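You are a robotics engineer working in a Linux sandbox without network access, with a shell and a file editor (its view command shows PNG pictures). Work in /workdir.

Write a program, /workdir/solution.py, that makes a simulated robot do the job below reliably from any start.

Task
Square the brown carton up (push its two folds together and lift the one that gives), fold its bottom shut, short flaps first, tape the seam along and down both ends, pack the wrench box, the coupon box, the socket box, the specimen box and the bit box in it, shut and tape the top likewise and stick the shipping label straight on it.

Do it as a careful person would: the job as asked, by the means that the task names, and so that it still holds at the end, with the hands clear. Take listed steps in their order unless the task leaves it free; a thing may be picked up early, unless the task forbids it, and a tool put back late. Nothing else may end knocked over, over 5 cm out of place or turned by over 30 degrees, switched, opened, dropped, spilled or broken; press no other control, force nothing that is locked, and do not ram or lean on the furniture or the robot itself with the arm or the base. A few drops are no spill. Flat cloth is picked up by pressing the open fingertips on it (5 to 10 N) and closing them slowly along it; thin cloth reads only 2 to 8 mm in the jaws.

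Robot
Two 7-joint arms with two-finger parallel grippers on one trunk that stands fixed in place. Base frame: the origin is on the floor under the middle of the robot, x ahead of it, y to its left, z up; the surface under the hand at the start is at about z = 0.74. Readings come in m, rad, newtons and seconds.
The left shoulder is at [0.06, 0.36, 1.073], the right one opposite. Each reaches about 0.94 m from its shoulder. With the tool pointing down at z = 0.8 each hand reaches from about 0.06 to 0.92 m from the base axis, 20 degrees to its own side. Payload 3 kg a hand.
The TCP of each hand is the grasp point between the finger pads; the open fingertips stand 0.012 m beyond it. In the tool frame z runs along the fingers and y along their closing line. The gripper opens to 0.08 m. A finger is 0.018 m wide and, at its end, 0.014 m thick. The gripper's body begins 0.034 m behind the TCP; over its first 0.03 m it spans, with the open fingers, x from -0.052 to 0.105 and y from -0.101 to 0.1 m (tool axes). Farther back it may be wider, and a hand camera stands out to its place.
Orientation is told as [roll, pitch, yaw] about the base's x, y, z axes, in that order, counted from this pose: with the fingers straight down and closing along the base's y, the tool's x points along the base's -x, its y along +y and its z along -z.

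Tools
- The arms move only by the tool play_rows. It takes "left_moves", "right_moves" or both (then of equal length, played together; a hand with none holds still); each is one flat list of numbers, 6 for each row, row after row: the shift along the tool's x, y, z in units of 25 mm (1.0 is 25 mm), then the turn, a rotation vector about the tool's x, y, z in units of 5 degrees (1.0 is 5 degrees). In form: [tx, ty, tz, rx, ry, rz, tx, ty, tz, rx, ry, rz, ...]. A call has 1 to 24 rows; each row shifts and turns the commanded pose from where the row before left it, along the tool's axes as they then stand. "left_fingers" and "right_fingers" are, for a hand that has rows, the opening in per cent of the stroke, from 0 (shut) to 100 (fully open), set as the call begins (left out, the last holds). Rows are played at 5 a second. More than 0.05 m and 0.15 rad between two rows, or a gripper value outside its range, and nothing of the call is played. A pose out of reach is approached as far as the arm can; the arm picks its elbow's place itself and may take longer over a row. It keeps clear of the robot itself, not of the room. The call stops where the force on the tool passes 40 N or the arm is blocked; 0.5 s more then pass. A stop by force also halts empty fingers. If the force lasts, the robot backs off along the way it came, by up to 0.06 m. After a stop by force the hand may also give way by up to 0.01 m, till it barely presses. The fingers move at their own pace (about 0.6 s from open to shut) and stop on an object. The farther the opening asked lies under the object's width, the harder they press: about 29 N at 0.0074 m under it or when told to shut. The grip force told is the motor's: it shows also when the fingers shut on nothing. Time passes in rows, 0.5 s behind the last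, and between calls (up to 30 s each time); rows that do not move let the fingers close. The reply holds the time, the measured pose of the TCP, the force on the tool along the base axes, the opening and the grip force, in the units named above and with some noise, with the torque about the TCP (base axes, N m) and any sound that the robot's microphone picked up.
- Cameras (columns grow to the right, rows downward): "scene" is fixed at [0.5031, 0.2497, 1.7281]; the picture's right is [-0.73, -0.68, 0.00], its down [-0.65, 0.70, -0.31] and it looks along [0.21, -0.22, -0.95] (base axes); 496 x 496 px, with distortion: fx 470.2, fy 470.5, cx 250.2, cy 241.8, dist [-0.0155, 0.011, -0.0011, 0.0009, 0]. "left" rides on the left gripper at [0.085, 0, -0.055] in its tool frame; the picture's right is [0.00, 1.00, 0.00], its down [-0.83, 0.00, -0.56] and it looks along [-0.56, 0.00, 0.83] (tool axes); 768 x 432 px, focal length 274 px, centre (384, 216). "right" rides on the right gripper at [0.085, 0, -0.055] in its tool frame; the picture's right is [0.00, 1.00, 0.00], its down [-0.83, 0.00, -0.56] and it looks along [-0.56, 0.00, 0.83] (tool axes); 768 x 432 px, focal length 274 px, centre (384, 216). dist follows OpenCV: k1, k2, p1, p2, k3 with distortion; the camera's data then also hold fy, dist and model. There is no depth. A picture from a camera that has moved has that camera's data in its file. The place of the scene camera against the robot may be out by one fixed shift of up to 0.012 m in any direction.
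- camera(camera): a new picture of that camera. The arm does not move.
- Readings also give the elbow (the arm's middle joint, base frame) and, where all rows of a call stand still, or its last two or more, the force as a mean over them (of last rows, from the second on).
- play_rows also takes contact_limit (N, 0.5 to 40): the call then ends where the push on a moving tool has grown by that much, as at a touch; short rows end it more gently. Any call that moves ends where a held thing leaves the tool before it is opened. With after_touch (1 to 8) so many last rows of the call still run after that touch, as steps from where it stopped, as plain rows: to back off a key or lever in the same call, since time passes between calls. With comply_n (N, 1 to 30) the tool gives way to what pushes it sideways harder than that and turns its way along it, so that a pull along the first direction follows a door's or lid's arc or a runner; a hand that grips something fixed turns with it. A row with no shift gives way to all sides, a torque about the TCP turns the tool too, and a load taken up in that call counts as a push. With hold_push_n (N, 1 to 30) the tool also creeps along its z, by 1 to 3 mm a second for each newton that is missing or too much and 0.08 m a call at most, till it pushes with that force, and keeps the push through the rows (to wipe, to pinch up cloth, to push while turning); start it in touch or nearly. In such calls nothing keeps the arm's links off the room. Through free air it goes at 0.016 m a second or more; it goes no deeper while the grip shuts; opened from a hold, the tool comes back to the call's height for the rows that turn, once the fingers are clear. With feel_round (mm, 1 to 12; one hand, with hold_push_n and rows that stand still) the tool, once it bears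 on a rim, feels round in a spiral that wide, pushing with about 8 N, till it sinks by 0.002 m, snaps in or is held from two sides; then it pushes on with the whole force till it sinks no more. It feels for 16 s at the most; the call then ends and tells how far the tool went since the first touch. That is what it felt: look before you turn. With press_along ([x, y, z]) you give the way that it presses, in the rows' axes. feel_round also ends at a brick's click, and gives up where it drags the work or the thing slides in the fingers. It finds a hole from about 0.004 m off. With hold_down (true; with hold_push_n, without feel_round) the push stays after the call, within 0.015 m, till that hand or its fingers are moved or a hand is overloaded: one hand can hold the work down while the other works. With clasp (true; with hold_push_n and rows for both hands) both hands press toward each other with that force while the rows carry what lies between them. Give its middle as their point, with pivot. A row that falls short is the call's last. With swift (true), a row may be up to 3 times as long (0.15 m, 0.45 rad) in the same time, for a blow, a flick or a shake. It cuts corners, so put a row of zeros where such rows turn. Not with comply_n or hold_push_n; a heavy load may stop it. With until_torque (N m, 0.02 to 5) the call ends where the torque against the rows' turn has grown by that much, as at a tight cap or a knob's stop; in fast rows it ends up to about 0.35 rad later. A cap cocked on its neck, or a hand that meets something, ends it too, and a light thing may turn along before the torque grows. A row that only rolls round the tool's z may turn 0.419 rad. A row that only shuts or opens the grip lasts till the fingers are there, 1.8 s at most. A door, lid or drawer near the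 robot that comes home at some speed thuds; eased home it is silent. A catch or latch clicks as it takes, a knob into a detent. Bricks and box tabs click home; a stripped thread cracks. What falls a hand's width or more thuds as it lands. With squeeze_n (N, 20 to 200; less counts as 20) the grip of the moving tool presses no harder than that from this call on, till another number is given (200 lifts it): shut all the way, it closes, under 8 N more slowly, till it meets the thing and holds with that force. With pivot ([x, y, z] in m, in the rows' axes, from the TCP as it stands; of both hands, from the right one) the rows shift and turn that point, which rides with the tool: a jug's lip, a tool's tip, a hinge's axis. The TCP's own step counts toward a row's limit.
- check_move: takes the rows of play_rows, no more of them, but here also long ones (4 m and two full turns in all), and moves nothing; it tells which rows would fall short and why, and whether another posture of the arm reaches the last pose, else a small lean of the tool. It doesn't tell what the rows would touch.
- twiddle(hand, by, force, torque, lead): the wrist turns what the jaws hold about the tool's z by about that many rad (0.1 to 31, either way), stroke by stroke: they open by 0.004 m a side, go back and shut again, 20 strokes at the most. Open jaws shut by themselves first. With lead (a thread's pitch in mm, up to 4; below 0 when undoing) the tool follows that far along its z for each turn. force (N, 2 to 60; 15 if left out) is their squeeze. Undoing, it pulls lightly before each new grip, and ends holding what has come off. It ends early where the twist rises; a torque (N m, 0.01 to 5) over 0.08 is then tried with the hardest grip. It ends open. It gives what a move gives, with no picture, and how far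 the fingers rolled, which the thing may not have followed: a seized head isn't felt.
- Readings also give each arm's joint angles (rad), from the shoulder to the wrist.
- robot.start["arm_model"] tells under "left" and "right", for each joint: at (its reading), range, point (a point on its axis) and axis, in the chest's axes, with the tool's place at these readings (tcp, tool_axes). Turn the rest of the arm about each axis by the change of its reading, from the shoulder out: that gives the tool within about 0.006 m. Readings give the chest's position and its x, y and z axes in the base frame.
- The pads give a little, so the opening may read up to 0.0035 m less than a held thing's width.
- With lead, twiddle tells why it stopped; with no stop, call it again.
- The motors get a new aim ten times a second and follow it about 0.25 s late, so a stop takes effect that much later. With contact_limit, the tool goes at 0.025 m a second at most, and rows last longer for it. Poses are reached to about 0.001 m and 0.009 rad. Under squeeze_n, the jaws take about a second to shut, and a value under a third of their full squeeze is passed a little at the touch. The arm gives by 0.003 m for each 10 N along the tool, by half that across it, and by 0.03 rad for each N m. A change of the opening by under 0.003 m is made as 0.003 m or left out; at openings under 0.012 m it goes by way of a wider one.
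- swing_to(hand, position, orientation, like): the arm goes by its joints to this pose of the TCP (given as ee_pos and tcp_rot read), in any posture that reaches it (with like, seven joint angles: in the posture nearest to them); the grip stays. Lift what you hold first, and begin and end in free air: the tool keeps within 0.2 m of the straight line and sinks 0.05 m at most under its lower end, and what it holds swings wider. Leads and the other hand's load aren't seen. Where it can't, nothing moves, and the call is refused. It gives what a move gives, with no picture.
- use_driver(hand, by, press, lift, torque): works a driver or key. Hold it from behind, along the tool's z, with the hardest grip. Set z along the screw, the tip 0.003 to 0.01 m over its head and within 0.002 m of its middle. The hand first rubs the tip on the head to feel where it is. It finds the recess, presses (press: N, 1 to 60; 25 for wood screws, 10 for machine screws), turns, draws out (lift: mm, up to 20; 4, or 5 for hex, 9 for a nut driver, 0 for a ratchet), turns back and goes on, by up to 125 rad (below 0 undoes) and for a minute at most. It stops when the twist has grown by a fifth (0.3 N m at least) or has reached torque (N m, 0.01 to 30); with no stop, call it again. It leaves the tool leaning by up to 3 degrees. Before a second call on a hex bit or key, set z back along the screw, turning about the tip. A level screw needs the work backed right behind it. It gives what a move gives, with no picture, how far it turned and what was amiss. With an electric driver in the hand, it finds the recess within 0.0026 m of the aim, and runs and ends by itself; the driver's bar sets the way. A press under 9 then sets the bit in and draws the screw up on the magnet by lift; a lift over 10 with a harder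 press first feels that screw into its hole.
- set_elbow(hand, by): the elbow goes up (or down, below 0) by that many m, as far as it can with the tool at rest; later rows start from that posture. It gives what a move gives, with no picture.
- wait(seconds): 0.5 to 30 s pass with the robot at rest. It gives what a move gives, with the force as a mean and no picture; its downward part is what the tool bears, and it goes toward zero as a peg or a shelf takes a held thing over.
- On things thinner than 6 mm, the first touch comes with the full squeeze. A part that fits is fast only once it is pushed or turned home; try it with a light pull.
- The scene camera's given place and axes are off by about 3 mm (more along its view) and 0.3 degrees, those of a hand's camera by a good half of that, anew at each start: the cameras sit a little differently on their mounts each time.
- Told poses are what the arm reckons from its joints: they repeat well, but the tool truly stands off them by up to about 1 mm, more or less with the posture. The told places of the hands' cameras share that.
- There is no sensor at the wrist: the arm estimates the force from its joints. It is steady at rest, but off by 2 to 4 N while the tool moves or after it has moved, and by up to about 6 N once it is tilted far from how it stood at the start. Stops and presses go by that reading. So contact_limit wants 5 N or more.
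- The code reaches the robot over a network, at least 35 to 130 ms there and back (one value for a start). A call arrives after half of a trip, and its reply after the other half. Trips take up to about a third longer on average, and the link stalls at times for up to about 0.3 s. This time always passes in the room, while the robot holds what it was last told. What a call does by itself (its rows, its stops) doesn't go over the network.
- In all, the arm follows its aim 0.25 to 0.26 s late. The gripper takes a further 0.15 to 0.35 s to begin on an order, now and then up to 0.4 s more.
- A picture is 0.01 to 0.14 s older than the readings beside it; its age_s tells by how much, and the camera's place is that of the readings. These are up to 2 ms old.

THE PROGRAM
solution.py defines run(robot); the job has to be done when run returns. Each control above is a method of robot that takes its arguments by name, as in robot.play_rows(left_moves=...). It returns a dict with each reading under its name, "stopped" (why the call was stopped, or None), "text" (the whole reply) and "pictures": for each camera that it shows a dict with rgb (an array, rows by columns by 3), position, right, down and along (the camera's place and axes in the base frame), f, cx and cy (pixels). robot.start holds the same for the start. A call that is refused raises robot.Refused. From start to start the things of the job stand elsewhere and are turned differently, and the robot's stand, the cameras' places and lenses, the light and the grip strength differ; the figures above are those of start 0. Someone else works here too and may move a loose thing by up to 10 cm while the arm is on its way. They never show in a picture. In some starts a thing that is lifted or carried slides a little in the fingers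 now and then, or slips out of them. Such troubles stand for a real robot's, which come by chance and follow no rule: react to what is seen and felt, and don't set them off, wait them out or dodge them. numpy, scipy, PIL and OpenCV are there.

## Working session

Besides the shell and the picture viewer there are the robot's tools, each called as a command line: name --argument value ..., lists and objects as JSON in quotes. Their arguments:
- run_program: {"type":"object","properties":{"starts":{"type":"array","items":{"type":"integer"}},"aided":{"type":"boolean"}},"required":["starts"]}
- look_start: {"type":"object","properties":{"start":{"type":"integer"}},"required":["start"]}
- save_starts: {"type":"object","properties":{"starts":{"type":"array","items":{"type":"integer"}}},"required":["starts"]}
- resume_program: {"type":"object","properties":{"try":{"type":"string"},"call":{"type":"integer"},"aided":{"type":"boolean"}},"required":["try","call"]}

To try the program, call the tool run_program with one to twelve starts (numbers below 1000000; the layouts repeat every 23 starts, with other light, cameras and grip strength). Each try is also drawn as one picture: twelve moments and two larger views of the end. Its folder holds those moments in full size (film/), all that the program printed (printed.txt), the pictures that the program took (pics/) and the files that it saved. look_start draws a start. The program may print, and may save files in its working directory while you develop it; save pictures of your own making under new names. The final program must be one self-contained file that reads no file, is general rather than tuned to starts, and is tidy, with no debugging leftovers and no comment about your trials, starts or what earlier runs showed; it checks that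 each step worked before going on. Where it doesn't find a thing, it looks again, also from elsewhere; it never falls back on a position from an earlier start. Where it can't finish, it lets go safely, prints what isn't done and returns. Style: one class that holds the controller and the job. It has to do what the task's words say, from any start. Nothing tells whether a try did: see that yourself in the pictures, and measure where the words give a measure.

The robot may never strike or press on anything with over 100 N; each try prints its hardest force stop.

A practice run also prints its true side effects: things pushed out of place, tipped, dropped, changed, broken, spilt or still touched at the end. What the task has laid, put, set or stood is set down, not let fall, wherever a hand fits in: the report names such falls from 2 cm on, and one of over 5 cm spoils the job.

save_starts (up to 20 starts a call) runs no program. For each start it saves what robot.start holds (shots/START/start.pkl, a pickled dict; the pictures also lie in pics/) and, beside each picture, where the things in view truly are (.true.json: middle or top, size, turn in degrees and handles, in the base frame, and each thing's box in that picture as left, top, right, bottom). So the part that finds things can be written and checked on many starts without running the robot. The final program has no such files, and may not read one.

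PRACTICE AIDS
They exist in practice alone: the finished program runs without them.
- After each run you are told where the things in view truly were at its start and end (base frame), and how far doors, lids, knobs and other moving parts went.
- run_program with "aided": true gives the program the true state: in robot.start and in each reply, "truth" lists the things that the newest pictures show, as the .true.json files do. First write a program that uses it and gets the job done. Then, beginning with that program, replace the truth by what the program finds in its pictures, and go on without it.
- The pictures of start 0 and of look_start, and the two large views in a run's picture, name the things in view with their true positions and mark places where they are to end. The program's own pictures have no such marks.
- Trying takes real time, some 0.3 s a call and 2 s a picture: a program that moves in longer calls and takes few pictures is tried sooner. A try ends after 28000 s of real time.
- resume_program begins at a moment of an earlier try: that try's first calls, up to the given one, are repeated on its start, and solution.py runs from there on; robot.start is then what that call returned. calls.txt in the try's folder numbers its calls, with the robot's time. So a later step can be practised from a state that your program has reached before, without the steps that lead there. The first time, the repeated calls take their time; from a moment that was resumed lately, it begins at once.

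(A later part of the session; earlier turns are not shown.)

```bash
cd /workdir && sed -n 1,520p solution.py
```

```text
"""Squares up a flat carton, packs it, tapes it and labels it with two arms.

Poses are 4 x 4 matrices in the base frame; lengths are in metres, angles in
degrees. Two-handed moves are planned for the left hand in the carton's frame
and mirrored for the right.
"""
import itertools

import cv2
import numpy as np
from scipy.spatial.transform import Rotation

LEFT, RIGHT = "left", "right"
HANDS = (LEFT, RIGHT)
X, Y, Z = np.eye(3)
MIRROR = np.diag([1.0, -1.0, 1.0, 1.0])


def shift(x=0.0, y=0.0, z=0.0):
    pose = np.eye(4)
    pose[:3, 3] = x, y, z
    return pose


def turn(axis, angle):
    pose = np.eye(4)
    pose[:3, :3] = Rotation.from_rotvec(axis * np.radians(angle)).as_matrix()
    return pose


def aim(z, x):
    """The orientation with these z and x axes."""
    pose = np.eye(4)
    pose[:3, :3] = np.column_stack([x, np.cross(z, x), z])
    return pose


def place(x, y, yaw):
    """The frame of a thing on the table; its origin is at floor height."""
    return shift(x, y) @ turn(Z, yaw)


def mirror(pose):
    return MIRROR @ pose @ MIRROR


def apply(pose, points):
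    return np.asarray(points) @ pose[:3, :3].T + pose[:3, 3]


def yaw_of(pose):
    return np.degrees(np.arctan2(pose[1, 0], pose[0, 0]))


def sin_cos(angle):
    return np.sin(np.radians(angle)), np.cos(np.radians(angle))


def difference(a, b):
    """The shift (base axes) and the rotation vector (a's axes) from a to b."""
    return b[:3, 3] - a[:3, 3], Rotation.from_matrix(a[:3, :3].T @ b[:3, :3]).as_rotvec()


def apart(a, b):
    """The distance and the angle between two poses."""
    step, twist = difference(a, b)
    return np.linalg.norm(step), np.degrees(np.linalg.norm(twist))


def near(a, b, distance, angle):
    return bool(np.all(np.less_equal(apart(a, b), (distance, angle))))


def between(a, b, part):
    step, twist = difference(a, b)
    pose = shift(*step * part) @ a
    pose[:3, :3] = a[:3, :3] @ Rotation.from_rotvec(twist * part).as_matrix()
    return pose


def sweep(start, end, step=6.0):
    """Evenly spaced angles after start, up to end."""
    return np.linspace(start, end, int(abs(end - start) / step) + 2)[1:]


def patch(frame, xs, ys, z):
    """Points that cover a level rectangle."""
    grid = [np.linspace(low, high, int((high - low) / 0.006) + 2) for low, high in (xs, ys)]
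    return apply(frame, [(x, y, z) for x, y in itertools.product(*grid)])


def room(frame, blocks, points):
    """The least distance from the points to blocks given by their corners in a frame."""
    local = apply(np.linalg.inv(frame), points)
    least = np.inf
    for low, high in blocks:
        out = np.maximum(np.subtract(low, local), np.subtract(local, high))
        signed = np.linalg.norm(np.maximum(out, 0), axis=1) + np.minimum(out.max(axis=1), 0)
        least = min(least, signed.min(initial=np.inf))
    return least


# The hand, named after the side that its camera is on when it points down.
CAMERA_BEHIND = aim(-Z, -X)
CAMERA_OUTSIDE = aim(-Z, Y)
OVERLOOK = shift(0.58, 0.24, 1.03) @ turn(Y, -10) @ CAMERA_BEHIND
BESIDE = shift(0.68, 0.21) @ CAMERA_OUTSIDE
TIP, FINGER_HALF, FINGER_THICK, OPEN = 0.012, 0.009, 0.014, 0.08
TIP_EDGES = [(-FINGER_HALF, 0, TIP), (FINGER_HALF, 0, TIP)]
ELBOW_UP, ELBOW_STRAIGHT = [0.0, 0.0, 0.0, 2.0, 0.0, 1.2, 0.0], 0.47
SHOULDER = {LEFT: np.array([0.06, 0.36, 1.073]), RIGHT: np.array([0.06, -0.36, 1.073])}

# The carton: half sizes between the creases and over the board, and the heights
# of its upper face when it stands on its open top flaps and on its shut bottom.
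TABLE = 0.74
BOARD, SLOT = 0.0035, 0.003
HALF_L, HALF_W, FLAP = 0.105, 0.075, 0.075
OUTER_L, OUTER_W, HALF_TUBE = HALF_L + BOARD, HALF_W + BOARD, 0.123
LEFT_FOLD, RIGHT_FOLD = HALF_L, -HALF_L - 2 * HALF_W
BOTTOM_FACE, TOP_FACE = 0.9155, 0.8425
WORKPLACE = place(0.672, -0.065, 0)

# The tape gun's frame is at its roller, with x pointing away from the handle.
GUN_HEIGHT, ROLLER, ROLL, HUB, ROLL_TOP = 0.769, 0.012, 0.053, 0.036, 0.7935
ROLL_AT, HANDLE_Y, HANDLE_ENDS = (-0.103, 0.059), 0.0316, (-0.293, -0.163)
GUN_GRIP = shift(-0.172, HANDLE_Y, GUN_HEIGHT) @ CAMERA_BEHIND
GUN_LEVEL = shift(0.62, -0.44, 0.95) @ CAMERA_BEHIND
HANDLE_WIDTH, HALF_TAPE = 0.019, 0.024
GUN_END, ON_TOP, FAR_LEAN = OUTER_L + ROLLER, ROLLER - 0.003, -11
PLATE = ((-0.178, 0.018), (-0.178, 0.069), (-0.077, 0.07),
         (0.005, 0.003), (0, -0.008), (-0.062, 0.011))

# The ways in which a fallen gun can rest, as its poses in a frame under its roll. In the
# last two it stands upside down on its roll.
PLATE_DOWN, PLATE_UP, UPRIGHT = range(3)
GUN_RESTS = [
    shift(z=z) @ turn(Y, pitch) @ turn(X, roll) @ np.linalg.inv(shift(*ROLL_AT, GUN_HEIGHT))
    for z, pitch, roll in ((0.769, 0, 0), (0.769, -2.5, 180), (0.8, -8.7, 68),
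                           (0.794, -21.5, -90), (0.794, -11, -90))]
ROLL_RIM, PLATE_RIM = (ROLL_AT[0], 0.09, GUN_HEIGHT), (-0.04, 0.016, 0.758)
IN_THE_CLEAR = place(0.65, -0.46, 0)
LOOKOUTS = [
    shift(x, y, z) @ turn(Z, yaw) @ CAMERA_BEHIND
    for x, y, z, yaw in ((0.56, -0.4, 1.08, 0), (0.58, -0.62, 0.96, 45), (0.76, -0.32, 1.02, 70))]

# The label's frame is at its middle, with x pointing into the feeder.
LABEL_HEIGHT, LABEL_HALF, LABEL_FREE = 0.815, (0.05, 0.032), 0.0333
LABEL_DEPTH, LABEL_PITCH = 0.013, 54
LABEL_PINCH = turn(Y, LABEL_PITCH) @ aim(X, -Y) @ shift(z=-TIP)

# Colours against the table's wood, as logarithms: brightness, red over green, blue over
# green, then how far the first and the other two may stray.
RED, GREEN = (-0.55, 0.62, 0.17, 1.0, 0.35), (-0.15, -0.53, -0.05, 0.9, 0.25)
BLUE, YELLOW = (-0.35, -0.48, 0.65, 0.9, 0.28), (0.1, -0.02, -0.52, 0.6, 0.25)
WHITE, DARK = (0.4, -0.15, 0.25, 0.4, 0.15), (-0.9, -0.2, 0.35, 0.7, 0.25)
ORANGE = (-0.3, 0.22, -0.45, 0.8, 0.17)

# Each box: its size, its colour and where it is let go in the carton (along, to which
# side, on what height).
BOXES = {
    "wrench": ((0.15, 0.036, 0.022), GREEN, (0.02, -1, 0.747)),
    "coupon": ((0.09, 0.04, 0.024), BLUE, (-0.047, 1, 0.747)),
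    "socket": ((0.08, 0.052, 0.032), RED, (0.048, 1, 0.747)),
    "specimen": ((0.072, 0.04, 0.03), YELLOW, (-0.014, -1, 0.769)),
    "bit": ((0.06, 0.045, 0.028), WHITE, (0.035, 1, 0.779)),
}

# Shapes are lists of rectangles, each a corner and two sides; a line has one side only.


def cuboid(low, high):
    sides = np.diag(np.subtract(high, low))
    return [(low + sides[i] * end, sides[i - 1], sides[i - 2]) for i in range(3) for end in (0, 1)]


def line(start, end):
    return start, end - start, np.zeros(3)


def level(xs, ys, z):
    return [(np.array([xs[0], ys[0], z]), X * (xs[1] - xs[0]), Y * (ys[1] - ys[0]))]


def polygon(corners, z):
    points = np.array([(x, y, z) for x, y in corners])
    return [line(*ends) for ends in zip(points, np.roll(points, 1, axis=0))]


def circle(centre, radius, z):
    return polygon(centre + radius * np.transpose(sin_cos(np.arange(0, 360, 15))), z)


def moved(pose, shape):
    return [(apply(pose, corner), pose[:3, :3] @ u, pose[:3, :3] @ v) for corner, u, v in shape]


def flat_shape():
    """The four upper flaps of the flat carton, with the layer under them at the folds."""
    slot = np.array([0, LEFT_FOLD - 2 * HALF_W, 0.7525])
    shape = []
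    for fold, wall in (((0, LEFT_FOLD, 0.7475), 0.0445), ((0, RIGHT_FOLD, 0.7525), 0.048)):
        inset = np.copysign(SLOT, fold[1]) * Y
        for out in (X, -X):
            corner = fold - inset + wall * out
            shape += [(corner, FLAP * out, slot - fold + 2 * inset),
                      (corner, FLAP * out, (TABLE - fold[2]) * Z)]
    return shape


def lying_shape(lean):
    """The tube on its side, with its upright walls leaning to the right by that much."""
    sin, cos = sin_cos(lean)
    corner = np.array([0, -HALF_L - BOARD / 2, TABLE])
    width, wall = (2 * HALF_L + BOARD) * Y, (2 * HALF_W + BOARD) * (Z * cos - Y * sin)
    return [(start - half * X, 2 * half * X, side) for start, side, half in (
        (corner, width, HALF_TUBE), (corner + wall, width, HALF_TUBE),
        (corner, wall, HALF_TUBE - BOARD), (corner + width, wall, HALF_TUBE - BOARD))]


def carton_shape(face, short, long):
    """The standing carton, its pairs of short and long upper flaps folded inward by these angles."""
    shape = []
    for yaw, angles, out, half, z in ((0, short, HALF_L, HALF_W, face - 0.008),
                                      (90, long, HALF_W, HALF_L, face - 0.0045)):
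        wall = np.array([BOARD / 2, -half, TABLE]), 2 * half * Y, (z - TABLE) * Z
        flap = np.array([BOARD / 2, SLOT - half, 0]), 2 * (half - SLOT) * Y, FLAP * Z
        for end, angle in zip((0, 180), np.broadcast_to(angles, 2)):
            side = turn(Z, yaw + end) @ shift(out)
            shape += moved(side, [wall]) + moved(side @ shift(z=z) @ turn(Y, -angle), [flap])
    return shape


def taped_shape(face):
    x, y = HALF_L + 0.001, HALF_W + 0.001
    return (cuboid((-x, -y, TABLE), (x, y, face - 0.003))
            + level((-HALF_L, HALF_L), (-HALF_TAPE, HALF_TAPE), face - 0.0025))


def box_shape(size, inset=0.0):
    x, y = np.array(size[:2]) / 2 - inset
    return cuboid((-x, -y, TABLE + inset), (x, y, TABLE + size[2]))


def handle_shape(inset=0.0):
    return cuboid(np.add((HANDLE_ENDS[0], HANDLE_Y - HANDLE_WIDTH / 2, 0.753), inset),
                  np.subtract((HANDLE_ENDS[1], HANDLE_Y + HANDLE_WIDTH / 2, 0.785), inset))


def fallen_gun_shape(rest, eye):
    """The edges and the paints that show from the eye when the gun rests that way."""
    def upper(lines):
        return [part for part in moved(pose, lines) if part[0][2] > level_of_roll - 0.01]

    pose = GUN_RESTS[rest]
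    level_of_roll = apply(pose, (*ROLL_AT, GUN_HEIGHT))[2]
    edges, red = moved(pose, handle_shape()), moved(pose, handle_shape(0.004))
    edges += upper(circle(ROLL_AT, ROLL, 2 * GUN_HEIGHT - ROLL_TOP) + polygon(PLATE, TABLE + 0.001))
    tape = upper(circle(ROLL_AT, ROLL, GUN_HEIGHT) + circle((0, 0), ROLLER, GUN_HEIGHT))
    if apply(np.linalg.inv(pose), eye)[2] > ROLL_TOP + 0.03:
        edges += moved(pose, circle(ROLL_AT, ROLL, ROLL_TOP) + circle(ROLL_AT, HUB, ROLL_TOP))
        red += moved(pose, circle(ROLL_AT, HUB - 0.008, ROLL_TOP))
        tape += moved(pose, circle(ROLL_AT, 0.045, ROLL_TOP))
    else:
        edges += upper(circle(ROLL_AT, ROLL, ROLL_TOP))
    return edges, [(red, RED), (tape, ORANGE)]


def label_shape(z, inset=0.0):
    x, y = np.subtract(LABEL_HALF, inset)
    return level((-x, x), (-y, y), z)


def outline(shape, eye):
    """Points on the shape's edges that can be seen from the eye, and the edges' directions."""
    rows = []
    for corner, u, v in shape:
        for start, side in ((corner, u), (corner + v, u), (corner, v), (corner + u, v)):
            length, ray = np.linalg.norm(side), start + side / 2 - eye
            count = int(np.ceil(np.linalg.norm(np.cross(side, ray)) / (ray @ ray) / 0.03))
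            rows += [(*start + side * (i + 0.5) / count, *side / length) for i in range(count)]
    rows = np.array(rows)
    rows = rows[np.unique(rows[:, :3].round(4), axis=0, return_index=True)[1]]
    rays = rows[:, :3] - eye
    seen = np.ones(len(rows), bool)
    for corner, u, v in shape:
        normal = np.cross(u, v)
        part = (corner - eye) @ normal / (rays @ normal + 1e-15)
        hit = eye + part[:, None] * rays - corner
        inside = [np.abs(hit @ side - side @ side / 2) < side @ side * 0.499 for side in (u, v)]
        seen &= ~((part > 0) & (part < 0.995) & inside[0] & inside[1])
    return rows[seen, :3], rows[seen, 3:]


# Pictures

WAYS = 16


def project(view, points):
    local = (points - view["eye"]) @ view["axes"]
    return view["centre"] + view["f"] * local[..., :2] / np.maximum(local[..., 2:], 1e-3)


def sample(view, image, points):
    """The image's values at those of the points that are in view."""
    u, v = pixels_of(view, points)
    return image[v, u][view["free"][v, u] > 0]


def pixels_of(view, points):
    last = np.array(view["free"].shape[::-1]) - 1
    return np.moveaxis(np.rint(np.clip(project(view, points), 0, last)).astype(int), -1, 0)


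def blanked(view, bodies):
    """The view without the pixels that these bodies, each given by its corners, cover."""
    free = view["free"].copy()
    for corners in bodies:
        if np.all((corners - view["eye"]) @ view["axes"][:, 2] > 0.01):
            cv2.fillConvexPoly(free, cv2.convexHull(project(view, corners).astype(np.int32)), 0)
    return {**view, "free": free}


def make_view(picture, hand, gap):
    """A hand's picture with its camera, its edges and the pixels free of fingers."""
    image = np.log(np.ascontiguousarray(picture["rgb"], np.float32) + 12)
    mix = np.float32([[0, 1, 0], [1, -1, -1], [0, 0, 1]])
    view = {"eye": np.array(picture["position"]), "f": picture["f"],
            "centre": np.array([picture["cx"], picture["cy"]]),
            "axes": np.column_stack([picture[axis] for axis in ("right", "down", "along")]),
            "edges": edge_maps(image), "colours": cv2.GaussianBlur(image, (0, 0), 0.7) @ mix,
            "free": np.pad(np.ones(np.subtract(image.shape[:2], 6), np.uint8), 3)}
    profile = ((-0.002, 0.014), (0.017, 0.014), (0.004, -0.02), (0.03, -0.03))
    fingers = [[(x, side * (gap / 2 + out), z) for x in (-0.011, 0.011) for out, z in profile]
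               for side in (-1, 1)]
    return blanked(view, apply(hand, fingers))


def handle_marks(view):
    """The pixel row where the red handle in the hand ends, and its width near the camera."""
    u = int(view["centre"][0])
    strip = view["colours"][-75:-12, u - 14:u + 15].mean(axis=1) * (0.5, 1, 1)
    end = np.linalg.norm(strip[2:] - strip[:-2], axis=1).argmax()
    red = view["colours"][10:60, u - 130:u + 130, 1:].sum(axis=2) > 0.25
    return np.array([end, np.median(red.sum(axis=1))])


def likeness(view, colour):
    """How like the colour (0 to 255) each pixel is; shade counts for little."""
    wood = sample(view, view["colours"], patch(np.eye(4), (0.55, 0.95), (-0.55, 0.45), TABLE))
    misfit = (view["colours"] - np.median(wood, axis=0) - colour[:3]) / np.take(colour, (3, 4, 4))
    return (255 * np.exp(-(misfit ** 2).sum(axis=2))).astype(np.uint8)


def edge_maps(image):
    """For each direction, how clearly (0 to 255) a straight edge runs that way through each pixel."""
    slope_x, slope_y = (cv2.Sobel(image, -1, dx, 1 - dx, scale=0.125) for dx in (1, 0))
    u, v = np.meshgrid(*[np.arange(-7, 8)] * 2)
    maps = []
    for way in range(WAYS):
        sin, cos = sin_cos(180 * way / WAYS)
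        stroke = np.exp(-(u * cos + v * sin) ** 2 / 40 - (v * cos - u * sin) ** 2 / 1.2)
        slope = slope_y * float(cos) - slope_x * float(sin)
        across = cv2.filter2D(slope, -1, stroke / stroke.sum())
        strength = np.sqrt(cv2.transform(across ** 2, np.full((1, 3), 1 / 3)))
        maps.append(np.maximum(strength - cv2.GaussianBlur(strength, (0, 0), 4), 0))
    maps = np.maximum(np.array(maps) - np.median(np.max(maps, axis=0)), 0)
    strongest = cv2.dilate(maps.max(axis=0), np.ones((7, 7), np.uint8))
    maps = 255 * maps / (strongest + 0.004)
    return np.array([cv2.GaussianBlur(way, (0, 0), 1.7) for way in maps], np.uint8)


def support(view, maps, points, directions, places):
    """For each place (x, y, yaw in radians), the maps' sum at the points and how many are in view."""
    def placed(local):
        turned = (local[:, 0] + 1j * local[:, 1]) * np.exp(1j * places[:, 2:])
        return np.stack(np.broadcast_arrays(turned.real + places[:, :1], turned.imag + places[:, 1:2],
                                            local[:, 2]), axis=-1)

    points, way = placed(points), 0
    if len(maps) > 1:
        run = project(view, points + 0.002 * (placed(directions) - placed(0 * directions)))
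        run -= project(view, points)
        way = np.rint(np.arctan2(run[..., 1], run[..., 0]) * WAYS / np.pi).astype(int) % WAYS
    u, v = pixels_of(view, points)
    free = view["free"][v, u]
    return (maps[way, v, u] * free).sum(axis=1) / 255, free.sum(axis=1)


def fit(shape, views, guess, span, turn_span, paints=()):
    """The place near the guess where a shape best matches the views, and how well (0 to 1).

    The matches are those of the shape's edges and of each paint, which is a shape whose
    edges lie in a colour, and that colour.
    """
    parts = [shape] + [part for part, _ in paints]
    evidence = [[view["edges"]] + [likeness(view, colour)[None] for _, colour in paints]
                for view in views]
    step = np.clip(span / 10, 0.002, 0.008)
    unit = np.array([1, 1, 1 / max(np.hypot(*corner[:2]) for corner, _, _ in shape)])
    reach = np.ceil(np.array([span, span, np.radians(turn_span)]) / (step * unit)).astype(int)
    grid = np.array(list(itertools.product(*(range(-n, n + 1) for n in reach))))
    places = np.array([*guess[:2, 3], np.radians(yaw_of(guess))]) + grid * step * unit
    around = np.array(list(itertools.product((-1, 0, 1), repeat=3)))
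    while step > 0.0003:
        sums = np.zeros((2, len(parts), len(places)))
        for view, layers in zip(views, evidence):
            eye = apply(np.linalg.inv(guess), view["eye"])
            for layer, (part, maps) in enumerate(zip(parts, layers)):
                points, directions = outline(part, eye)
                slack = int(0.6 * step * view["f"] / np.linalg.norm(points.mean(axis=0) - eye))
                maps = np.array([cv2.dilate(image, np.ones((2 * slack + 1,) * 2)) for image in maps])
                for first in range(0, len(places), 1000):
                    batch = slice(first, first + 1000)
                    sums[:, layer, batch] += support(view, maps, points, directions, places[batch])
                sums[1, layer] += 0.1 * len(points)
        matches = sums[0] / sums[1]
        order = np.argsort(-(matches.sum(axis=0) + matches[0]))[:40]
        guess = place(*places[order[0], :2], np.degrees(places[order[0], 2]))
        step /= 2
        places = np.unique((places[order, None] + around * step * unit).reshape(-1, 3).round(7), axis=0)
    return guess, matches[:, order[0]]


def find_roll(views):
    """About where the roll of a fallen tape gun is, and how orange it is there."""
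    ring = circle((0, 0), 0.045, 0.78)
    frame, matches = fit(ring, views, place(0.75, -0.35, 0), 0.33, 0, [(ring, ORANGE)] * 3)
    return frame, matches[1]


class Packer:
    """Controls the robot and does the job."""

    def __init__(self, robot):
        self.robot = robot
        self.reading = robot.start
        self.told = {hand: self.pose(hand) for hand in HANDS}
        self.carton = None
        self.gun = None
        self.gun_home = None
        self.gun_longer = 0.0
        self.label = None
        self.boxes = {}

    # Moving

    def pose(self, hand):
        pose = shift(*self.reading[hand + "_ee_pos"])
        pose[:3, :3] = Rotation.from_euler("xyz", self.reading[hand + "_tcp_rot"]).as_matrix()
        return pose @ CAMERA_BEHIND

    def gap(self, hand):
        return self.reading[hand + "_finger_gap"]

    def holds(self, hand, width):
        return abs(self.gap(hand) + 0.0015 - width) < 0.005

    def move(self, ways, step=0.04, swing=7.5, fingers=None, settle=0, **options):
        """Lead each hand through its poses, by at most step and swing a row."""
        tracks = {hand: [self.told[hand]] for hand in ways}
        for goals in zip(*ways.values()):
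            legs = [(track, track[-1], goal) for track, goal in zip(tracks.values(), goals)]
            spans = np.array([apart(start, goal) for _, start, goal in legs]) / (step, swing)
            count = max(1, int(np.ceil(spans.max() - 1e-6)))
            for track, start, goal in legs:
                track += [between(start, goal, (i + 1) / count) for i in range(count)]
        for track in tracks.values():
            track += [track[-1]] * settle
        rows = len(next(iter(tracks.values()))) - 1
        for first in range(0, rows, 24):
            self.play({hand: track[first:first + 25] for hand, track in tracks.items()},
                      fingers, options)

    def play(self, tracks, fingers, options, tries=3):
        call = dict(options)
        for hand, track in tracks.items():
            rows = []
            for start, goal in zip(track, track[1:]):
                step, twist = difference(start, goal)
                rows += [*(step @ start[:3, :3] / 0.025), *(np.degrees(twist) / 5)]
            call[hand + "_moves"] = [float(value) for value in rows]
            if fingers is not None:
                call[hand + "_fingers"] = float(np.clip(100 * fingers / OPEN, 0, 100))
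        try:
            self.reading = self.robot.play_rows(**call)
        except self.robot.Refused:
            self.wait(0.5)
            self.told.update({hand: self.pose(hand) for hand in tracks})
            if tries == 1:
                raise
            left_off = np.argmin(sum(
                np.array([apart(self.told[hand], pose) for pose in track[1:]]) @ (1, 0.005)
                for hand, track in tracks.items()))
            rest = {hand: [self.told[hand], *track[1 + left_off:]] for hand, track in tracks.items()}
            self.play(rest, fingers, options, tries - 1)
            return
        stopped = self.reading["stopped"]
        for hand, track in tracks.items():
            cut_short = stopped or f"{hand} hand out of reach" in self.reading["text"]
            self.told[hand] = self.pose(hand) if cut_short else track[-1]
        if stopped:
            raise RuntimeError(f"the move was stopped: {stopped}")
        for hand, track in tracks.items():
            if not near(self.told[hand], track[-1], 0.004, 3):
                joints = self.reading[hand + "_joint angles"]
                if joints[3] < ELBOW_STRAIGHT:
                    self.unwind(hand, [*joints[:3], 2 * ELBOW_STRAIGHT, *joints[4:]])
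                raise RuntimeError(f"the {hand} hand fell short of its pose")

    def go(self, hand, *poses, **options):
        self.move({hand: poses}, **options)

    def go_by(self, hand, x, y, z, **options):
        self.go(hand, shift(x, y, z) @ self.told[hand], **options)

    def go_both(self, frame, poses, **options):
        self.move({LEFT: [frame @ pose for pose in poses],
                   RIGHT: [frame @ mirror(pose) for pose in poses]}, **options)
```

```bash
cd /workdir && sed -n 520,1100p solution.py
```

```text
    def spread(self, out, up):
        self.move({LEFT: [shift(0, out, up) @ self.told[LEFT]],
                   RIGHT: [shift(0, -out, up) @ self.told[RIGHT]]})

    def unwind(self, hand, joints):
        """Bring an arm that is wound up or bent past straight to a posture like this one."""
        self.reading = self.robot.swing_to(hand=hand, position=list(self.reading[hand + "_ee_pos"]),
                                           orientation=list(self.reading[hand + "_tcp_rot"]),
                                           like=joints)
        self.told[hand] = self.pose(hand)

    def touch(self, hand, pose):
        """Go slowly toward the pose till the hand presses on something; tell whether it does."""
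        try:
            self.go(hand, pose, step=0.002, settle=1, contact_limit=10)
        except RuntimeError:
            if not self.reading["stopped"]:
                raise
        return bool(self.reading["stopped"])

    def set_fingers(self, hand, gap):
        self.go_by(hand, 0, 0, 0, fingers=gap, settle=3)

    def wait(self, seconds):
        self.reading = self.robot.wait(seconds=seconds)

    def withdraw(self, hand):
        """Open the fingers a little, draw the hand back along them and raise it."""
        if self.told[hand][2, 3] < 0.98:
            self.set_fingers(hand, self.gap(hand) + 0.015)
            self.go(hand, self.told[hand] @ shift(z=-0.05), step=0.015)
            rise = shift(z=max(1.0 - self.told[hand][2, 3], 0))
            self.go(hand, self.reachable(hand, rise @ self.told[hand]))

    def attempt(self, action, *arguments):
        """Tell whether the action went through without trouble."""
        try:
            action(*arguments)
        except (RuntimeError, self.robot.Refused) as trouble:
            print(f"Trouble in {action.__name__}: {trouble}")
            return False
        return True

    @staticmethod
    def within_reach(hand, pose):
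        wrist = apply(pose, (0, 0, -0.2104)) - SHOULDER[hand]
        along = wrist @ pose[:3, 2]
        return np.hypot(np.sqrt(wrist @ wrist - along ** 2) - 0.088, along) < 0.703

    def reachable(self, hand, pose):
        """The pose, drawn toward the shoulder as far as the arm needs."""
        inward = SHOULDER[hand] - pose[:3, 3]
        for _ in range(100):
            if not self.within_reach(hand, pose):
                pose = shift(*0.003 * inward[:2]) @ pose
        return pose

    @staticmethod
    def hand_room(pose, gap, points):
        """How near the hand comes to the points."""
        blocks = [((-0.026, -0.101, -0.11), (0.026, 0.101, -0.034)),
                  ((-0.052, -0.03, -0.082), (0.11, 0.03, -0.045)),
                  ((-0.045, -0.045, -0.3), (0.045, 0.045, -0.11))]
        for side in (-1, 1):
            for thick, low, high in ((FINGER_THICK, -0.008, TIP), (0.025, -0.034, -0.008)):
                inner, outer = sorted((side * gap / 2, side * (gap / 2 + thick)))
                blocks.append(((-FINGER_HALF, inner, low), (FINGER_HALF, outer, high)))
        return room(pose, blocks, points)

    @staticmethod
    def leaning(tilt):
        """The left hand pointing down and inward, its camera outside."""
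        return turn(X, -tilt) @ CAMERA_OUTSIDE

    @staticmethod
    def on_flap(hinge, out, angle, radius, hand, tips, press=0.0, inside=False):
        """The pose in which the tips bear on a flap that is folded inward by the angle."""
        sin, cos = sin_cos(angle)
        normal, along = out * cos + Z * sin, Z * cos - out * sin
        if inside:
            normal = -normal
        tips = apply(hand, tips)
        clear = (0 if inside else BOARD) - press - (tips @ normal).min()
        return shift(*hinge + normal * clear + along * (radius - (tips @ along).mean())) @ hand

    def on_long_flap(self, face, angle, radius, tilt, press=0.0, inside=False):
        hinge = np.array([0, HALF_W, face - BOARD])
        return self.on_flap(hinge, Y, angle, radius, self.leaning(tilt), TIP_EDGES, press, inside)

    # Seeing

    def look(self, hand):
        """Take a picture; an open hand at rest is free, so its told place is set right."""
        if self.gap(hand) > OPEN - 0.002:
            self.told[hand] = shift(*difference(self.told[hand], self.pose(hand))[0]) @ self.told[hand]
        picture = self.robot.camera(camera=hand)["pictures"][hand]
        return make_view(picture, self.pose(hand), self.gap(hand))

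    def search(self, what, hands, see, movers=None):
        """Look with these hands till see finds something in the views, also from elsewhere."""
        for step in (None, (0, 0, 0.05), (-0.06, 0, 0.02), (0.1, 0, 0)):
            if step:
                self.move({hand: [self.reachable(hand, shift(*step) @ self.told[hand])]
                           for hand in movers or hands}, settle=2)
            found = see([self.look(hand) for hand in hands])
            if found:
                return found
        raise RuntimeError(f"{what} is not to be seen")

    def see_carton(self, views, *shapes, span=0.04):
        """Place the carton by the first shape; tell whether it matches better than the others."""
        for reach in ((span, 250 * span), (0.16, 45)):
            frame, (match,) = fit(shapes[0], views, self.carton, *reach)
            if match > 0.145:
                if any(fit(other, views, frame, 0.002, 0.5)[1][0] > match for other in shapes[1:]):
                    return False
                self.carton = frame
                return True
        return False

    def see_held_carton(self, views, face):
        """The holding hand's camera is too near to tell a shut carton, but helps to place it."""
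        shut = carton_shape(face, 90, 90)
        if not self.see_carton(views[1:], shut, span=0.02):
            return False
        self.carton = fit(shut, views, self.carton, 0.01, 3)[0]
        return True

    def box_top(self, name, inset=0.0):
        frame, size = self.boxes[name]
        x, y = np.maximum(np.array(size[:2]) / 2 - inset, 0)
        return patch(frame, (-x, x), (-y, y), TABLE + size[2])

    def see_box(self, views, name):
        """Look for a box where it was, then everywhere, lying on any of its faces."""
        def match(size, guess, *reach):
            return fit(box_shape(size), views, guess, *reach, [(box_shape(size, 0.004), colour)])

        (length, width, height), colour, _ = BOXES[name]
        others = [self.box_top(other) for other in self.boxes if other != name]
        views = [blanked(view, others) for view in views]
        searches = [(size, place(0.74, 0.26, 0), 0.22, 90) for size in
                    ((length, width, height), (length, height, width), (width, height, length))]
        if name in self.boxes:
            searches.insert(0, (*self.boxes[name][::-1], 0.01, 12))
        for size, *where in searches:
            frame, matches = match(size, *where)
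            if matches[1] > 0.3 and matches @ (1, 0.1) > 0.22:
                self.boxes[name] = match(size, frame, 0.006, 6)[0], size
                return True
        return False

    def see_gun(self, views):
        middle = shift(0.15, -0.04)
        edges = handle_shape() + circle(ROLL_AT, HUB, ROLL_TOP) + circle(ROLL_AT, ROLL, ROLL_TOP)
        red = handle_shape(0.004) + circle(ROLL_AT, HUB - 0.008, ROLL_TOP)
        for y, *reach in ((-0.47, 0.16, 45), (-0.47, 0.22, 180), (-0.1, 0.22, 180)):
            frame, matches = fit(moved(middle, edges), views, place(0.74, y, 10), *reach,
                                 [(moved(middle, red), RED)])
            if np.all(matches > (0.2, 0.55)):
                self.gun = frame @ middle
                return True
        return False

    def see_fallen_gun(self, views):
        """Place the gun however it rests; return the frame under its roll and that rest."""
        rolls, fits = [], []
        for some in (views, views[:1], views[1:]):
            roll = find_roll(some)[0]
            if not any(near(roll, other, 0.03, 180) for other in rolls):
                rolls.append(roll)
        for roll, rest, yaw in itertools.product(rolls, range(len(GUN_RESTS)), range(0, 360, 60)):
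            guess = roll @ turn(Z, yaw)
            edges, paints = fallen_gun_shape(rest, apply(np.linalg.inv(guess), views[-1]["eye"]))
            fits.append((*fit(edges, views, guess, 0.04, 30, paints), rest))
        frame, matches, rest = max(fits, key=lambda found: found[1] @ (3, 1, 1))
        if matches[1] < 0.25:
            return None
        self.gun = frame @ GUN_RESTS[rest]
        return frame, rest

    def see_label(self, views):
        feeder = level((-0.02, 0.06), (-0.044, 0.044), LABEL_HEIGHT)
        frame, matches = fit(label_shape(LABEL_HEIGHT), views, place(0.88, -0.33, 0), 0.16, 45,
                             [(label_shape(LABEL_HEIGHT, 0.002), WHITE), (feeder, DARK)])
        if np.all(matches > (0.22, 0.4, 0.2)):
            self.label = frame
            return True
        return False

    def flank(self, height):
        """Hold the open hands to both sides of the carton, their cameras looking at it."""
        self.go_both(place(*self.carton[:2, 3], 0), [shift(0, 0.16, height) @ CAMERA_OUTSIDE],
                     fingers=OPEN, settle=2)

    def find_carton(self, *shapes):
        """Place the carton by the first shape, and return the views that showed it."""
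        return self.search("the carton", HANDS, lambda views: self.see_carton(views, *shapes) and views)

    def survey(self):
        self.go_both(np.eye(4), [OVERLOOK], fingers=OPEN, settle=2)
        self.carton = place(0.71, -0.01, 0)
        missing = {"the flat carton": lambda views: self.see_carton(views, flat_shape(), span=0.14),
                   "the tape gun": lambda views: self.see_gun(views[1:]),
                   "the label": lambda views: self.see_label(views[1:])}
        for name in BOXES:
            missing[f"the {name} box"] = lambda views, name=name: self.see_box(views[:1], name)

        def see_all(views):
            for what in [what for what, see in missing.items() if see(views)]:
                del missing[what]
            return not missing

        try:
            self.search("something", HANDS, see_all)
        except RuntimeError as trouble:
            raise RuntimeError(f"{', '.join(missing)}: {trouble}") from trouble

    def clutter(self, *without):
        """Points on the tops of the things that stand round the carton."""
        parts = [self.box_top(name) for name in self.boxes if name not in without]
        roll = patch(np.eye(4), (-ROLL, ROLL), (-ROLL, ROLL), ROLL_TOP + 0.003)
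        roll = roll[np.hypot(roll[:, 0], roll[:, 1]) < ROLL + 0.002]
        parts += [apply(self.gun @ shift(*ROLL_AT), roll),
                  patch(self.gun, HANDLE_ENDS, (HANDLE_Y - 0.012, HANDLE_Y + 0.012), 0.788),
                  patch(self.gun, (-0.06, ROLLER), (-ROLLER, 0.025), ROLL_TOP + 0.003),
                  patch(self.label, (-0.026, 0.092), (-0.06, 0.06), LABEL_HEIGHT)]
        return np.vstack(parts)

    def work_carton(self, action, height, before, *after):
        """Act till the carton, seen from this height, has the first of the shapes after."""
        def see(views):
            self.carton = goal
            if self.see_carton(views, *after):
                return "done"
            self.carton = start
            return self.see_carton(views, before) and "not done"

        for _ in range(3):
            start = self.carton
            if not self.attempt(action):
                for hand in HANDS:
                    self.withdraw(hand)
            goal = self.carton
            self.flank(height)
            if self.search("the carton", HANDS, see) == "done":
                return
        raise RuntimeError(f"{action.__name__} leaves the carton as it was")

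    # Squaring the carton up

    def at_fold(self, hand, y, z):
        """The pose in which the inner edge of the fingertips is at (y, z) of the flat carton."""
        pose = self.leaning(7) @ shift(FINGER_HALF, 0, -TIP)
        return shift(0, y, z) @ (pose if hand == LEFT else mirror(pose))

    def squaring_place(self):
        """Where the flat carton leaves the hands room at both folds."""
        things = self.clutter()
        sheet = [((-HALF_TUBE, RIGHT_FOLD, 0), (HALF_TUBE, LEFT_FOLD, 1))]
        hands = (self.at_fold(LEFT, LEFT_FOLD + 0.014, 0.742),
                 self.at_fold(RIGHT, RIGHT_FOLD - 0.014, 0.748))
        room_now = min(room(self.carton, sheet, things), 0.01)

        def cost(frame):
            x, y = frame[:2, 3]
            at_folds = min(self.hand_room(frame @ hand, 0.04, things) for hand in hands)
            on_the_way = min(room(between(self.carton, frame, part), sheet, things)
                             for part in (0.3, 0.6, 1))
            return (np.hypot(x - 0.68, y + 0.02) + 0.001 * abs(yaw_of(frame))
                    + 10 * max(0.015 - at_folds, 0) + 5 * max(room_now - on_the_way, 0))

        best = min((place(x, y, yaw_of(self.carton) * part) for part in (0, 0.5, 1)
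                    for x in np.arange(0.62, 0.73, 0.02) for y in np.arange(-0.06, 0.05, 0.02)),
                   key=cost)
        return best if cost(best) < cost(self.carton) - 0.025 else None

    def drag_flat(self, goal):
        things = self.clutter()
        options = [shift(x, y, 0.7615) @ CAMERA_BEHIND for x in (0, -0.035) for y in (-0.2, -0.18)]
        grips = {LEFT: shift(0, 0.05, 0.7595) @ CAMERA_BEHIND,
                 RIGHT: max(options, key=lambda grip: min(
                     self.hand_room(self.carton @ grip, 0.04, things), 0.015))}

        def follow(frames, **options):
            self.move({hand: [frame @ grips[hand] for frame in frames] for hand in HANDS}, **options)

        follow([shift(-0.03, 0, 0.16) @ self.carton], fingers=OPEN, settle=2)
        self.find_carton(flat_shape())
        follow([shift(z=0.02) @ self.carton], fingers=0.04)
        follow([self.carton], step=0.008, settle=1)
        follow([between(self.carton, goal, part / 4) for part in (1, 2, 3, 4)], step=0.01, settle=2)
        self.spread(0.01, 0.03)
        self.spread(0.07, 0.15)
        self.carton = goal

    def raise_walls(self):
        """Push the folds together, lift the right one and bend the walls past square."""
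        def folds(pairs, **options):
            self.move({hand: [self.carton @ self.at_fold(hand, *pair[i]) for pair in pairs]
                       for i, hand in enumerate(HANDS)}, **options)

        def corner(angle, crease, rise):
            sin, cos = sin_cos(angle)
            return crease - 2 * HALF_W * cos, 0.7425 + 2 * HALF_W * sin + rise

        def left_crease(angle):
            """The rising left wall meets the hand's body, which shoves the carton aside."""
            sin, cos = sin_cos(angle)
            return LEFT_FOLD + min(-BOARD * sin, -0.0337 - (BOARD - 0.0612 * cos) / sin)

        left, right = LEFT_FOLD, RIGHT_FOLD
        folds([((left + 0.012, 0.83), (right - 0.014, 0.83))], fingers=OPEN, settle=2)
        self.find_carton(flat_shape())
        folds([((left + 0.012, 0.79), (right - 0.014, 0.79))], fingers=0.04)
        folds([((left + 0.012, 0.75), (right - 0.014, 0.754))], step=0.015, settle=1)
        folds([((left + 0.012, 0.7437), (right - 0.014, 0.748))], step=0.002, settle=1)
        folds([((left - 0.005, 0.7437), (right + 0.006, 0.748))], step=0.005, settle=2)
        folds([((left - 0.006, 0.7437), (right + 0.008, 0.758)),
               ((left - 0.007, 0.7437), (right + 0.013, 0.773))], step=0.003, settle=2)
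        folds([((left, 0.7437), corner(angle, left_crease(angle) - 2 * HALF_L + 0.005,
                                      np.interp(angle, (65, 88), (0, -0.003))))
               for angle in sweep(9, 95, 3)], settle=1)
        self.go(LEFT, self.carton @ self.at_fold(LEFT, left + 0.014, 0.755), step=0.005)
        self.go(LEFT, self.carton @ self.at_fold(LEFT, left + 0.11, 0.9))
        self.carton = self.carton @ shift(0, left_crease(95) + 0.005 - left)

        def bend(angles, rises):
            poses = [self.at_fold(RIGHT, *corner(angle, -HALF_L, np.interp(angle, *rises)))
                     for angle in angles]
            self.go(RIGHT, *(self.carton @ pose for pose in poses))

        bend(sweep(95, 135, 2), ((95, 135), (-0.003, 0.001)))
        self.wait(7)
        bend(sweep(135, 90, 3), ((90, 110, 135), (0.012, 0.005, 0.003)))
        self.go_by(RIGHT, 0, 0, 0.03, step=0.008)
        self.spread(0.05, 0.08)

    def open_tube(self):
        goal = self.squaring_place()
        if goal is not None:
            self.drag_flat(goal)
        self.raise_walls()

    def square_up(self):
        self.work_carton(self.open_tube, 1.05, flat_shape(), *map(lying_shape, (0, -12, 12)))

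    # Turning the carton over between both hands

    def turn_over(self, half, grip, lift, angles, tilts, goal):
        """Clasp the walls at grip, turn the carton about y and set it down with the grip at goal."""
        def clasp(frame, out, part):
            angle = angles[0] + (angles[1] - angles[0]) * part
            tilt = np.interp(part, *tilts)
            edge = np.copysign(FINGER_HALF, tilt)
            pose = (turn(Y, angle) @ shift(0, half + out, edge) @ self.leaning(90 - tilt)
                    @ shift(edge, 0, -TIP))
            return frame @ pose, frame @ mirror(pose)

        def follow(steps, **options):
            self.move(dict(zip(HANDS, zip(*(clasp(*step) for step in steps)))), **options)

        def at_height(frame, z):
            return shift(z=z - frame[2, 3]) @ frame

        squeeze = -0.004
        follow([(at_height(grip, 0.99), 0.06, 0)], fingers=0.05)
        follow([(grip, 0.025, 0), (grip, 0.006, 0)])
        follow([(grip, squeeze, 0)], step=0.003, settle=2)
        follow([(at_height(grip, lift), squeeze, 0)], step=0.02, settle=1)
        parts = np.linspace(0, 1, max(int(abs(angles[1] - angles[0]) / 6.6), 6) + 1)[1:]
        follow([(at_height(between(grip, goal, part), lift), squeeze, part) for part in parts],
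               swing=8.4, settle=2)
        follow([(shift(z=0.01) @ goal, squeeze, 1)], step=0.02, settle=1)
        follow([(shift(z=-0.002) @ goal, squeeze, 1)], step=0.004, settle=2)
        follow([(goal, 0.006, 1)], step=0.005)
        follow([(shift(z=0.02) @ goal, 0.026, 1), (at_height(goal, 1.0), 0.05, 1)])

    def stand_up(self):
        """Stand the carton on its top flaps, its length across the table."""
        goal = place(0.665, -0.06, 0)
        self.turn_over(OUTER_L, self.carton @ shift(0.005, 0, 0.838), 0.915, (-35, 55),
                       ((0, 1), (47, 47)), goal @ shift(0.025, 0, 0.86))
        self.carton = goal @ turn(Z, 90)

    def flip(self):
        tilts = ((0, 0.22, 0.39, 0.56, 0.72, 0.89, 1), (-40, -30, -20, -10, 10, 35, 47))
        self.go_both(self.carton, [shift(-0.03, 0.26, 1.03) @ CAMERA_BEHIND])
        self.turn_over(OUTER_W, self.carton @ shift(z=0.836), 0.91, (180, 0), tilts,
                       WORKPLACE @ shift(z=0.8195))
        self.carton = WORKPLACE

    def turn_upright(self):
        taped = taped_shape(BOTTOM_FACE)
        self.work_carton(self.flip, 1.05, taped, carton_shape(TOP_FACE, 0, 0), taped)

    # The bottom

    def fold_bottom_short_flaps(self):
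        hand = turn(X, -30) @ CAMERA_BEHIND
        tips = [(0, -OPEN / 2 - offset, TIP) for offset in (0, FINGER_THICK)]
        hinge = np.array([0, HALF_L, BOTTOM_FACE - 2 * BOARD])

        def pose(angle, press, radius=None):
            radius = radius or np.interp(angle, (0, 60, 90, 130), (0.055, 0.045, 0.04, 0.034))
            return self.on_flap(hinge, Y, angle, radius, hand, tips, press)

        frame = self.carton @ turn(Z, -90)
        self.spread(0.06, 0)
        self.go_both(frame, [pose(0, -0.06, 0.14), pose(0, -0.03, 0.1), pose(0, -0.01)], fingers=OPEN)
        self.go_both(frame, [pose(angle, 0.002) for angle in sweep(0, 160)])
        self.wait(10)
        self.go_both(frame, [pose(angle, -0.001) for angle in sweep(160, 70)])
        self.spread(0.07, 0.12)

    def carry_round(self):
        """Carry the carton round by a long flap till its length points away from the robot."""
        pinch = shift(0, -HALF_W - BOARD / 2, 0.97) @ CAMERA_BEHIND
        start = self.carton
        self.move({LEFT: [shift(0.65, 0.27, 1.08) @ CAMERA_OUTSIDE],
                   RIGHT: [shift(z=0.08) @ start @ pinch]}, fingers=0.04)
        self.go(RIGHT, start @ pinch)
        self.set_fingers(RIGHT, 0)
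        self.go_by(RIGHT, 0, 0, 0.02, step=0.01)
        self.go(RIGHT, *(shift(z=0.02) @ between(start, WORKPLACE, part) @ pinch
                         for part in np.linspace(0, 1, 14)))
        self.go(RIGHT, WORKPLACE @ pinch, step=0.007, settle=2)

    def turn_lengthwise(self):
        for _ in range(4):
            self.attempt(self.carry_round)
            self.carton = place(*self.told[RIGHT][:2, 3], yaw_of(self.told[RIGHT]) % 360 - 180)
            self.carton = self.carton @ shift(0, HALF_W + BOARD / 2)
            self.set_fingers(RIGHT, 0.04)
            self.go_by(RIGHT, 0, 0, 0.08)
            self.go_by(RIGHT, 0, -0.08, 0.04)
            self.flank(1.1)
            self.find_carton(carton_shape(BOTTOM_FACE, 92, 0))
            if near(self.carton, WORKPLACE, 0.015, 7):
                return
        raise RuntimeError("could not turn the carton lengthwise")

    def fold_bottom_long_flaps(self):
        def pose(angle, press, radius=0.06):
            return self.on_long_flap(BOTTOM_FACE, angle, radius, 40, press)

        self.go_both(self.carton, [pose(0, -0.05, 0.13), pose(0, -0.01)], fingers=OPEN)
        self.go_both(self.carton, [pose(angle, 0.001 + angle * 2e-5) for angle in sweep(0, 90)])
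        self.wait(10)
        self.go_both(self.carton, [pose(angle, -0.002) for angle in sweep(90, 40)])
        self.spread(0.1, 0.08)

    def hold_shut(self, face):
        """Press both long flaps down with the left hand astride the seam."""
        astride = self.carton @ shift(-0.065, 0, face + 0.009) @ turn(Y, -16) @ CAMERA_BEHIND
        self.go_by(RIGHT, 0, -0.14, 0)
        self.go(LEFT, shift(z=0.09) @ astride, fingers=0.05)
        self.go(LEFT, astride, step=0.012, settle=2)

    def shut_bottom(self):
        """Fold the bottom flaps and leave the left hand holding the long ones down."""
        def shapes(shorts, longs):
            return [carton_shape(BOTTOM_FACE, *angles) for angles in itertools.product(shorts, longs)]

        standing, short_in = shapes((0, 92), [0])
        self.work_carton(self.stand_up, 1.1, lying_shape(0), standing)
        self.work_carton(self.fold_bottom_short_flaps, 1.1, standing,
                         *shapes((92, (92, 0), (0, 92)), [0]))
        self.turn_lengthwise()
        self.work_carton(self.fold_bottom_long_flaps, 1.08, short_in,
                         *shapes([92], (52, (52, 0), (0, 52))))
        self.hold_shut(BOTTOM_FACE)

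    # Taping

    def find_gun(self):
        """Place the gun from close by, following it if it lies elsewhere now."""
        for _ in range(3):
            expected = self.gun
            self.go(RIGHT, *(self.reachable(RIGHT, shift(x, 0, z) @ self.gun @ GUN_GRIP)
                             for x, z in ((0, 0.2), (-0.03, 0.11))), fingers=OPEN, settle=2)
            self.search("the tape gun", [RIGHT], self.see_gun)
            if near(self.gun, expected, 0.04, 15):
                return

    def has_gun(self):
        return self.gap(RIGHT) > HANDLE_WIDTH / 2 and self.reading["right_grasp_force"] > 8

    def grip_handle(self, grip):
        self.go(RIGHT, shift(z=0.05) @ grip, fingers=0.06)
        self.go(RIGHT, grip, step=0.02, settle=1, contact_limit=10)
        self.set_fingers(RIGHT, 0)
        if not self.holds(RIGHT, HANDLE_WIDTH):
            self.set_fingers(RIGHT, 0.06)
            raise RuntimeError("the fingers missed the gun's handle")

    def take_gun(self):
        """Pick the gun up; return how its handle looked in the fingers before the lift."""
        grip = self.gun @ GUN_GRIP
        self.grip_handle(grip)
        marks = handle_marks(self.look(RIGHT))
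        self.go(RIGHT, *(shift(z=z) @ grip for z in (0.005, 0.015, 0.03, 0.05, 0.075, 0.1)), GUN_LEVEL)
        return marks

    def fetch_gun(self, face):
        """Bring the gun over the carton's far end, checking that it sits as taken."""
        self.gun_home = self.gun
        self.find_gun()
        self.gun_home = self.gun
        marks = self.take_gun()
        self.go(RIGHT, self.gun_pose(0.64, -0.3, face + 0.06, 0),
                self.carton @ self.gun_pose(GUN_END - 0.03, -0.14, face + 0.05, -3),
                self.carton @ self.gun_pose(GUN_END + 0.014, 0, face + 0.03, FAR_LEAN), settle=2)
        if np.any(np.abs(handle_marks(self.look(RIGHT)) - marks) > (6, 14)):
            raise RuntimeError("the gun has slid in the fingers")

    def leave_seam(self):
        """Bring the right hand, if it is on its side for taping, off the carton and level."""
        hand = self.told[RIGHT]
        if hand[2, 2] > -0.6:
            if hand[1, 3] > -0.26:
                away = 0.02 * np.sign(hand[0, 3] - self.carton[0, 3])
                self.go(RIGHT, *(self.reachable(RIGHT, shift(away, y, z) @ hand)
                                 for y, z in ((0, 0.02), (-0.2, 0.08))),
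                        self.gun_pose(0.62, -0.3, 0.95, -10))
            self.go(RIGHT, GUN_LEVEL)

    def lay_gun_down(self):
        grip = self.gun_home @ GUN_GRIP
        self.leave_seam()
        self.go(RIGHT, *(shift(z=z) @ grip for z in (0.1, 0.07, 0.045, 0.025, 0.012)))
        self.touch(RIGHT, shift(z=-0.001) @ grip)
        self.set_fingers(RIGHT, 0.06)
        self.go(RIGHT, shift(z=0.06) @ grip)
        self.gun = self.gun_home
        self.find_gun()
        self.go(RIGHT, self.reachable(RIGHT, shift(z=0.2) @ grip))
        if near(self.gun, self.gun_home, 0.04, 20):
            self.gun_home = None

    def poking(self, points, yaws=range(-60, 151, 30), gap=0, enough=0.05):
        """Poses of the right hand with its tips at the points, turned and leant to have room."""
        things = np.vstack([patch(self.label, (-0.05, 0.092), (-0.06, 0.06), LABEL_HEIGHT),
                            patch(self.told[LEFT], (-0.08, 0.12), (-0.15, 0.15), -0.07),
                            *(patch(self.carton, (-OUTER_L, OUTER_L), (-OUTER_W, OUTER_W), z)
                              for z in (0.86, BOTTOM_FACE))])
        options = []
        for ahead, inward, yaw in itertools.product((0, 15, 30, 45), (0, 15, 30), yaws):
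            hand = turn(X, inward) @ turn(Y, -ahead) @ turn(Z, yaw) @ CAMERA_BEHIND @ shift(z=-TIP)
            poses = [shift(*point) @ hand for point in points]
            if all(self.within_reach(RIGHT, pose) for pose in poses):
                free = min(enough, *(self.hand_room(pose, gap, things) for pose in poses))
                options.append((free - 0.0003 * np.hypot(ahead, inward) - 0.00002 * abs(yaw), poses))
        if not options:
            raise RuntimeError("the tape gun is out of reach")
        return max(options, key=lambda option: option[0])[1]

    def turn_toward(self, pose, above, height=1.12, **options):
        """Bring the right hand that far above the pose, turning it the way that its wrist can."""
        start, end = ((yaw_of(hand) - 50) % 360 - 130 for hand in (self.told[RIGHT], pose))
        self.go(RIGHT, *(shift(0.6, -0.44, height) @ turn(Z, yaw) @ CAMERA_BEHIND
                         for yaw in np.linspace(start, end, 3)), **options)
        self.go(RIGHT, self.reachable(RIGHT, shift(z=above) @ pose), settle=2, **options)

    def way_round_carton(self, frame):
        corners = [self.carton @ shift(x, y) for x, y in ((0.13, -0.145), (0, -0.22))]
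        return [spot for spot in corners if spot[1, 3] < frame[1, 3]]

    def right_gun(self, frame, rest):
        """Lead a gun that stands on edge into the clear, and lean it over onto its plate."""
        def holding(spot, lean=0):
            foot = place(*spot[:2, 3], 25) @ shift(top @ ahead[:3, 0], 0.028 * side, TABLE + 0.003)
            return (foot @ turn(X, -side * lean) @ shift(0, -0.028 * side, top[2] - TABLE)
                    @ CAMERA_BEHIND)

        top = apply(GUN_RESTS[rest], ROLL_RIM if rest == UPRIGHT else PLATE_RIM)
        ahead = turn(Z, 0 if -65 < yaw_of(frame) < 115 else 180)
        side = -np.sign(GUN_RESTS[rest][:3, 2] @ ahead[:3, 1])
        grip = self.poking([apply(frame, top) - TIP * Z], [yaw_of(frame @ ahead)], OPEN, 0.01)[0]
        self.turn_toward(grip, 0.15, fingers=OPEN)
```

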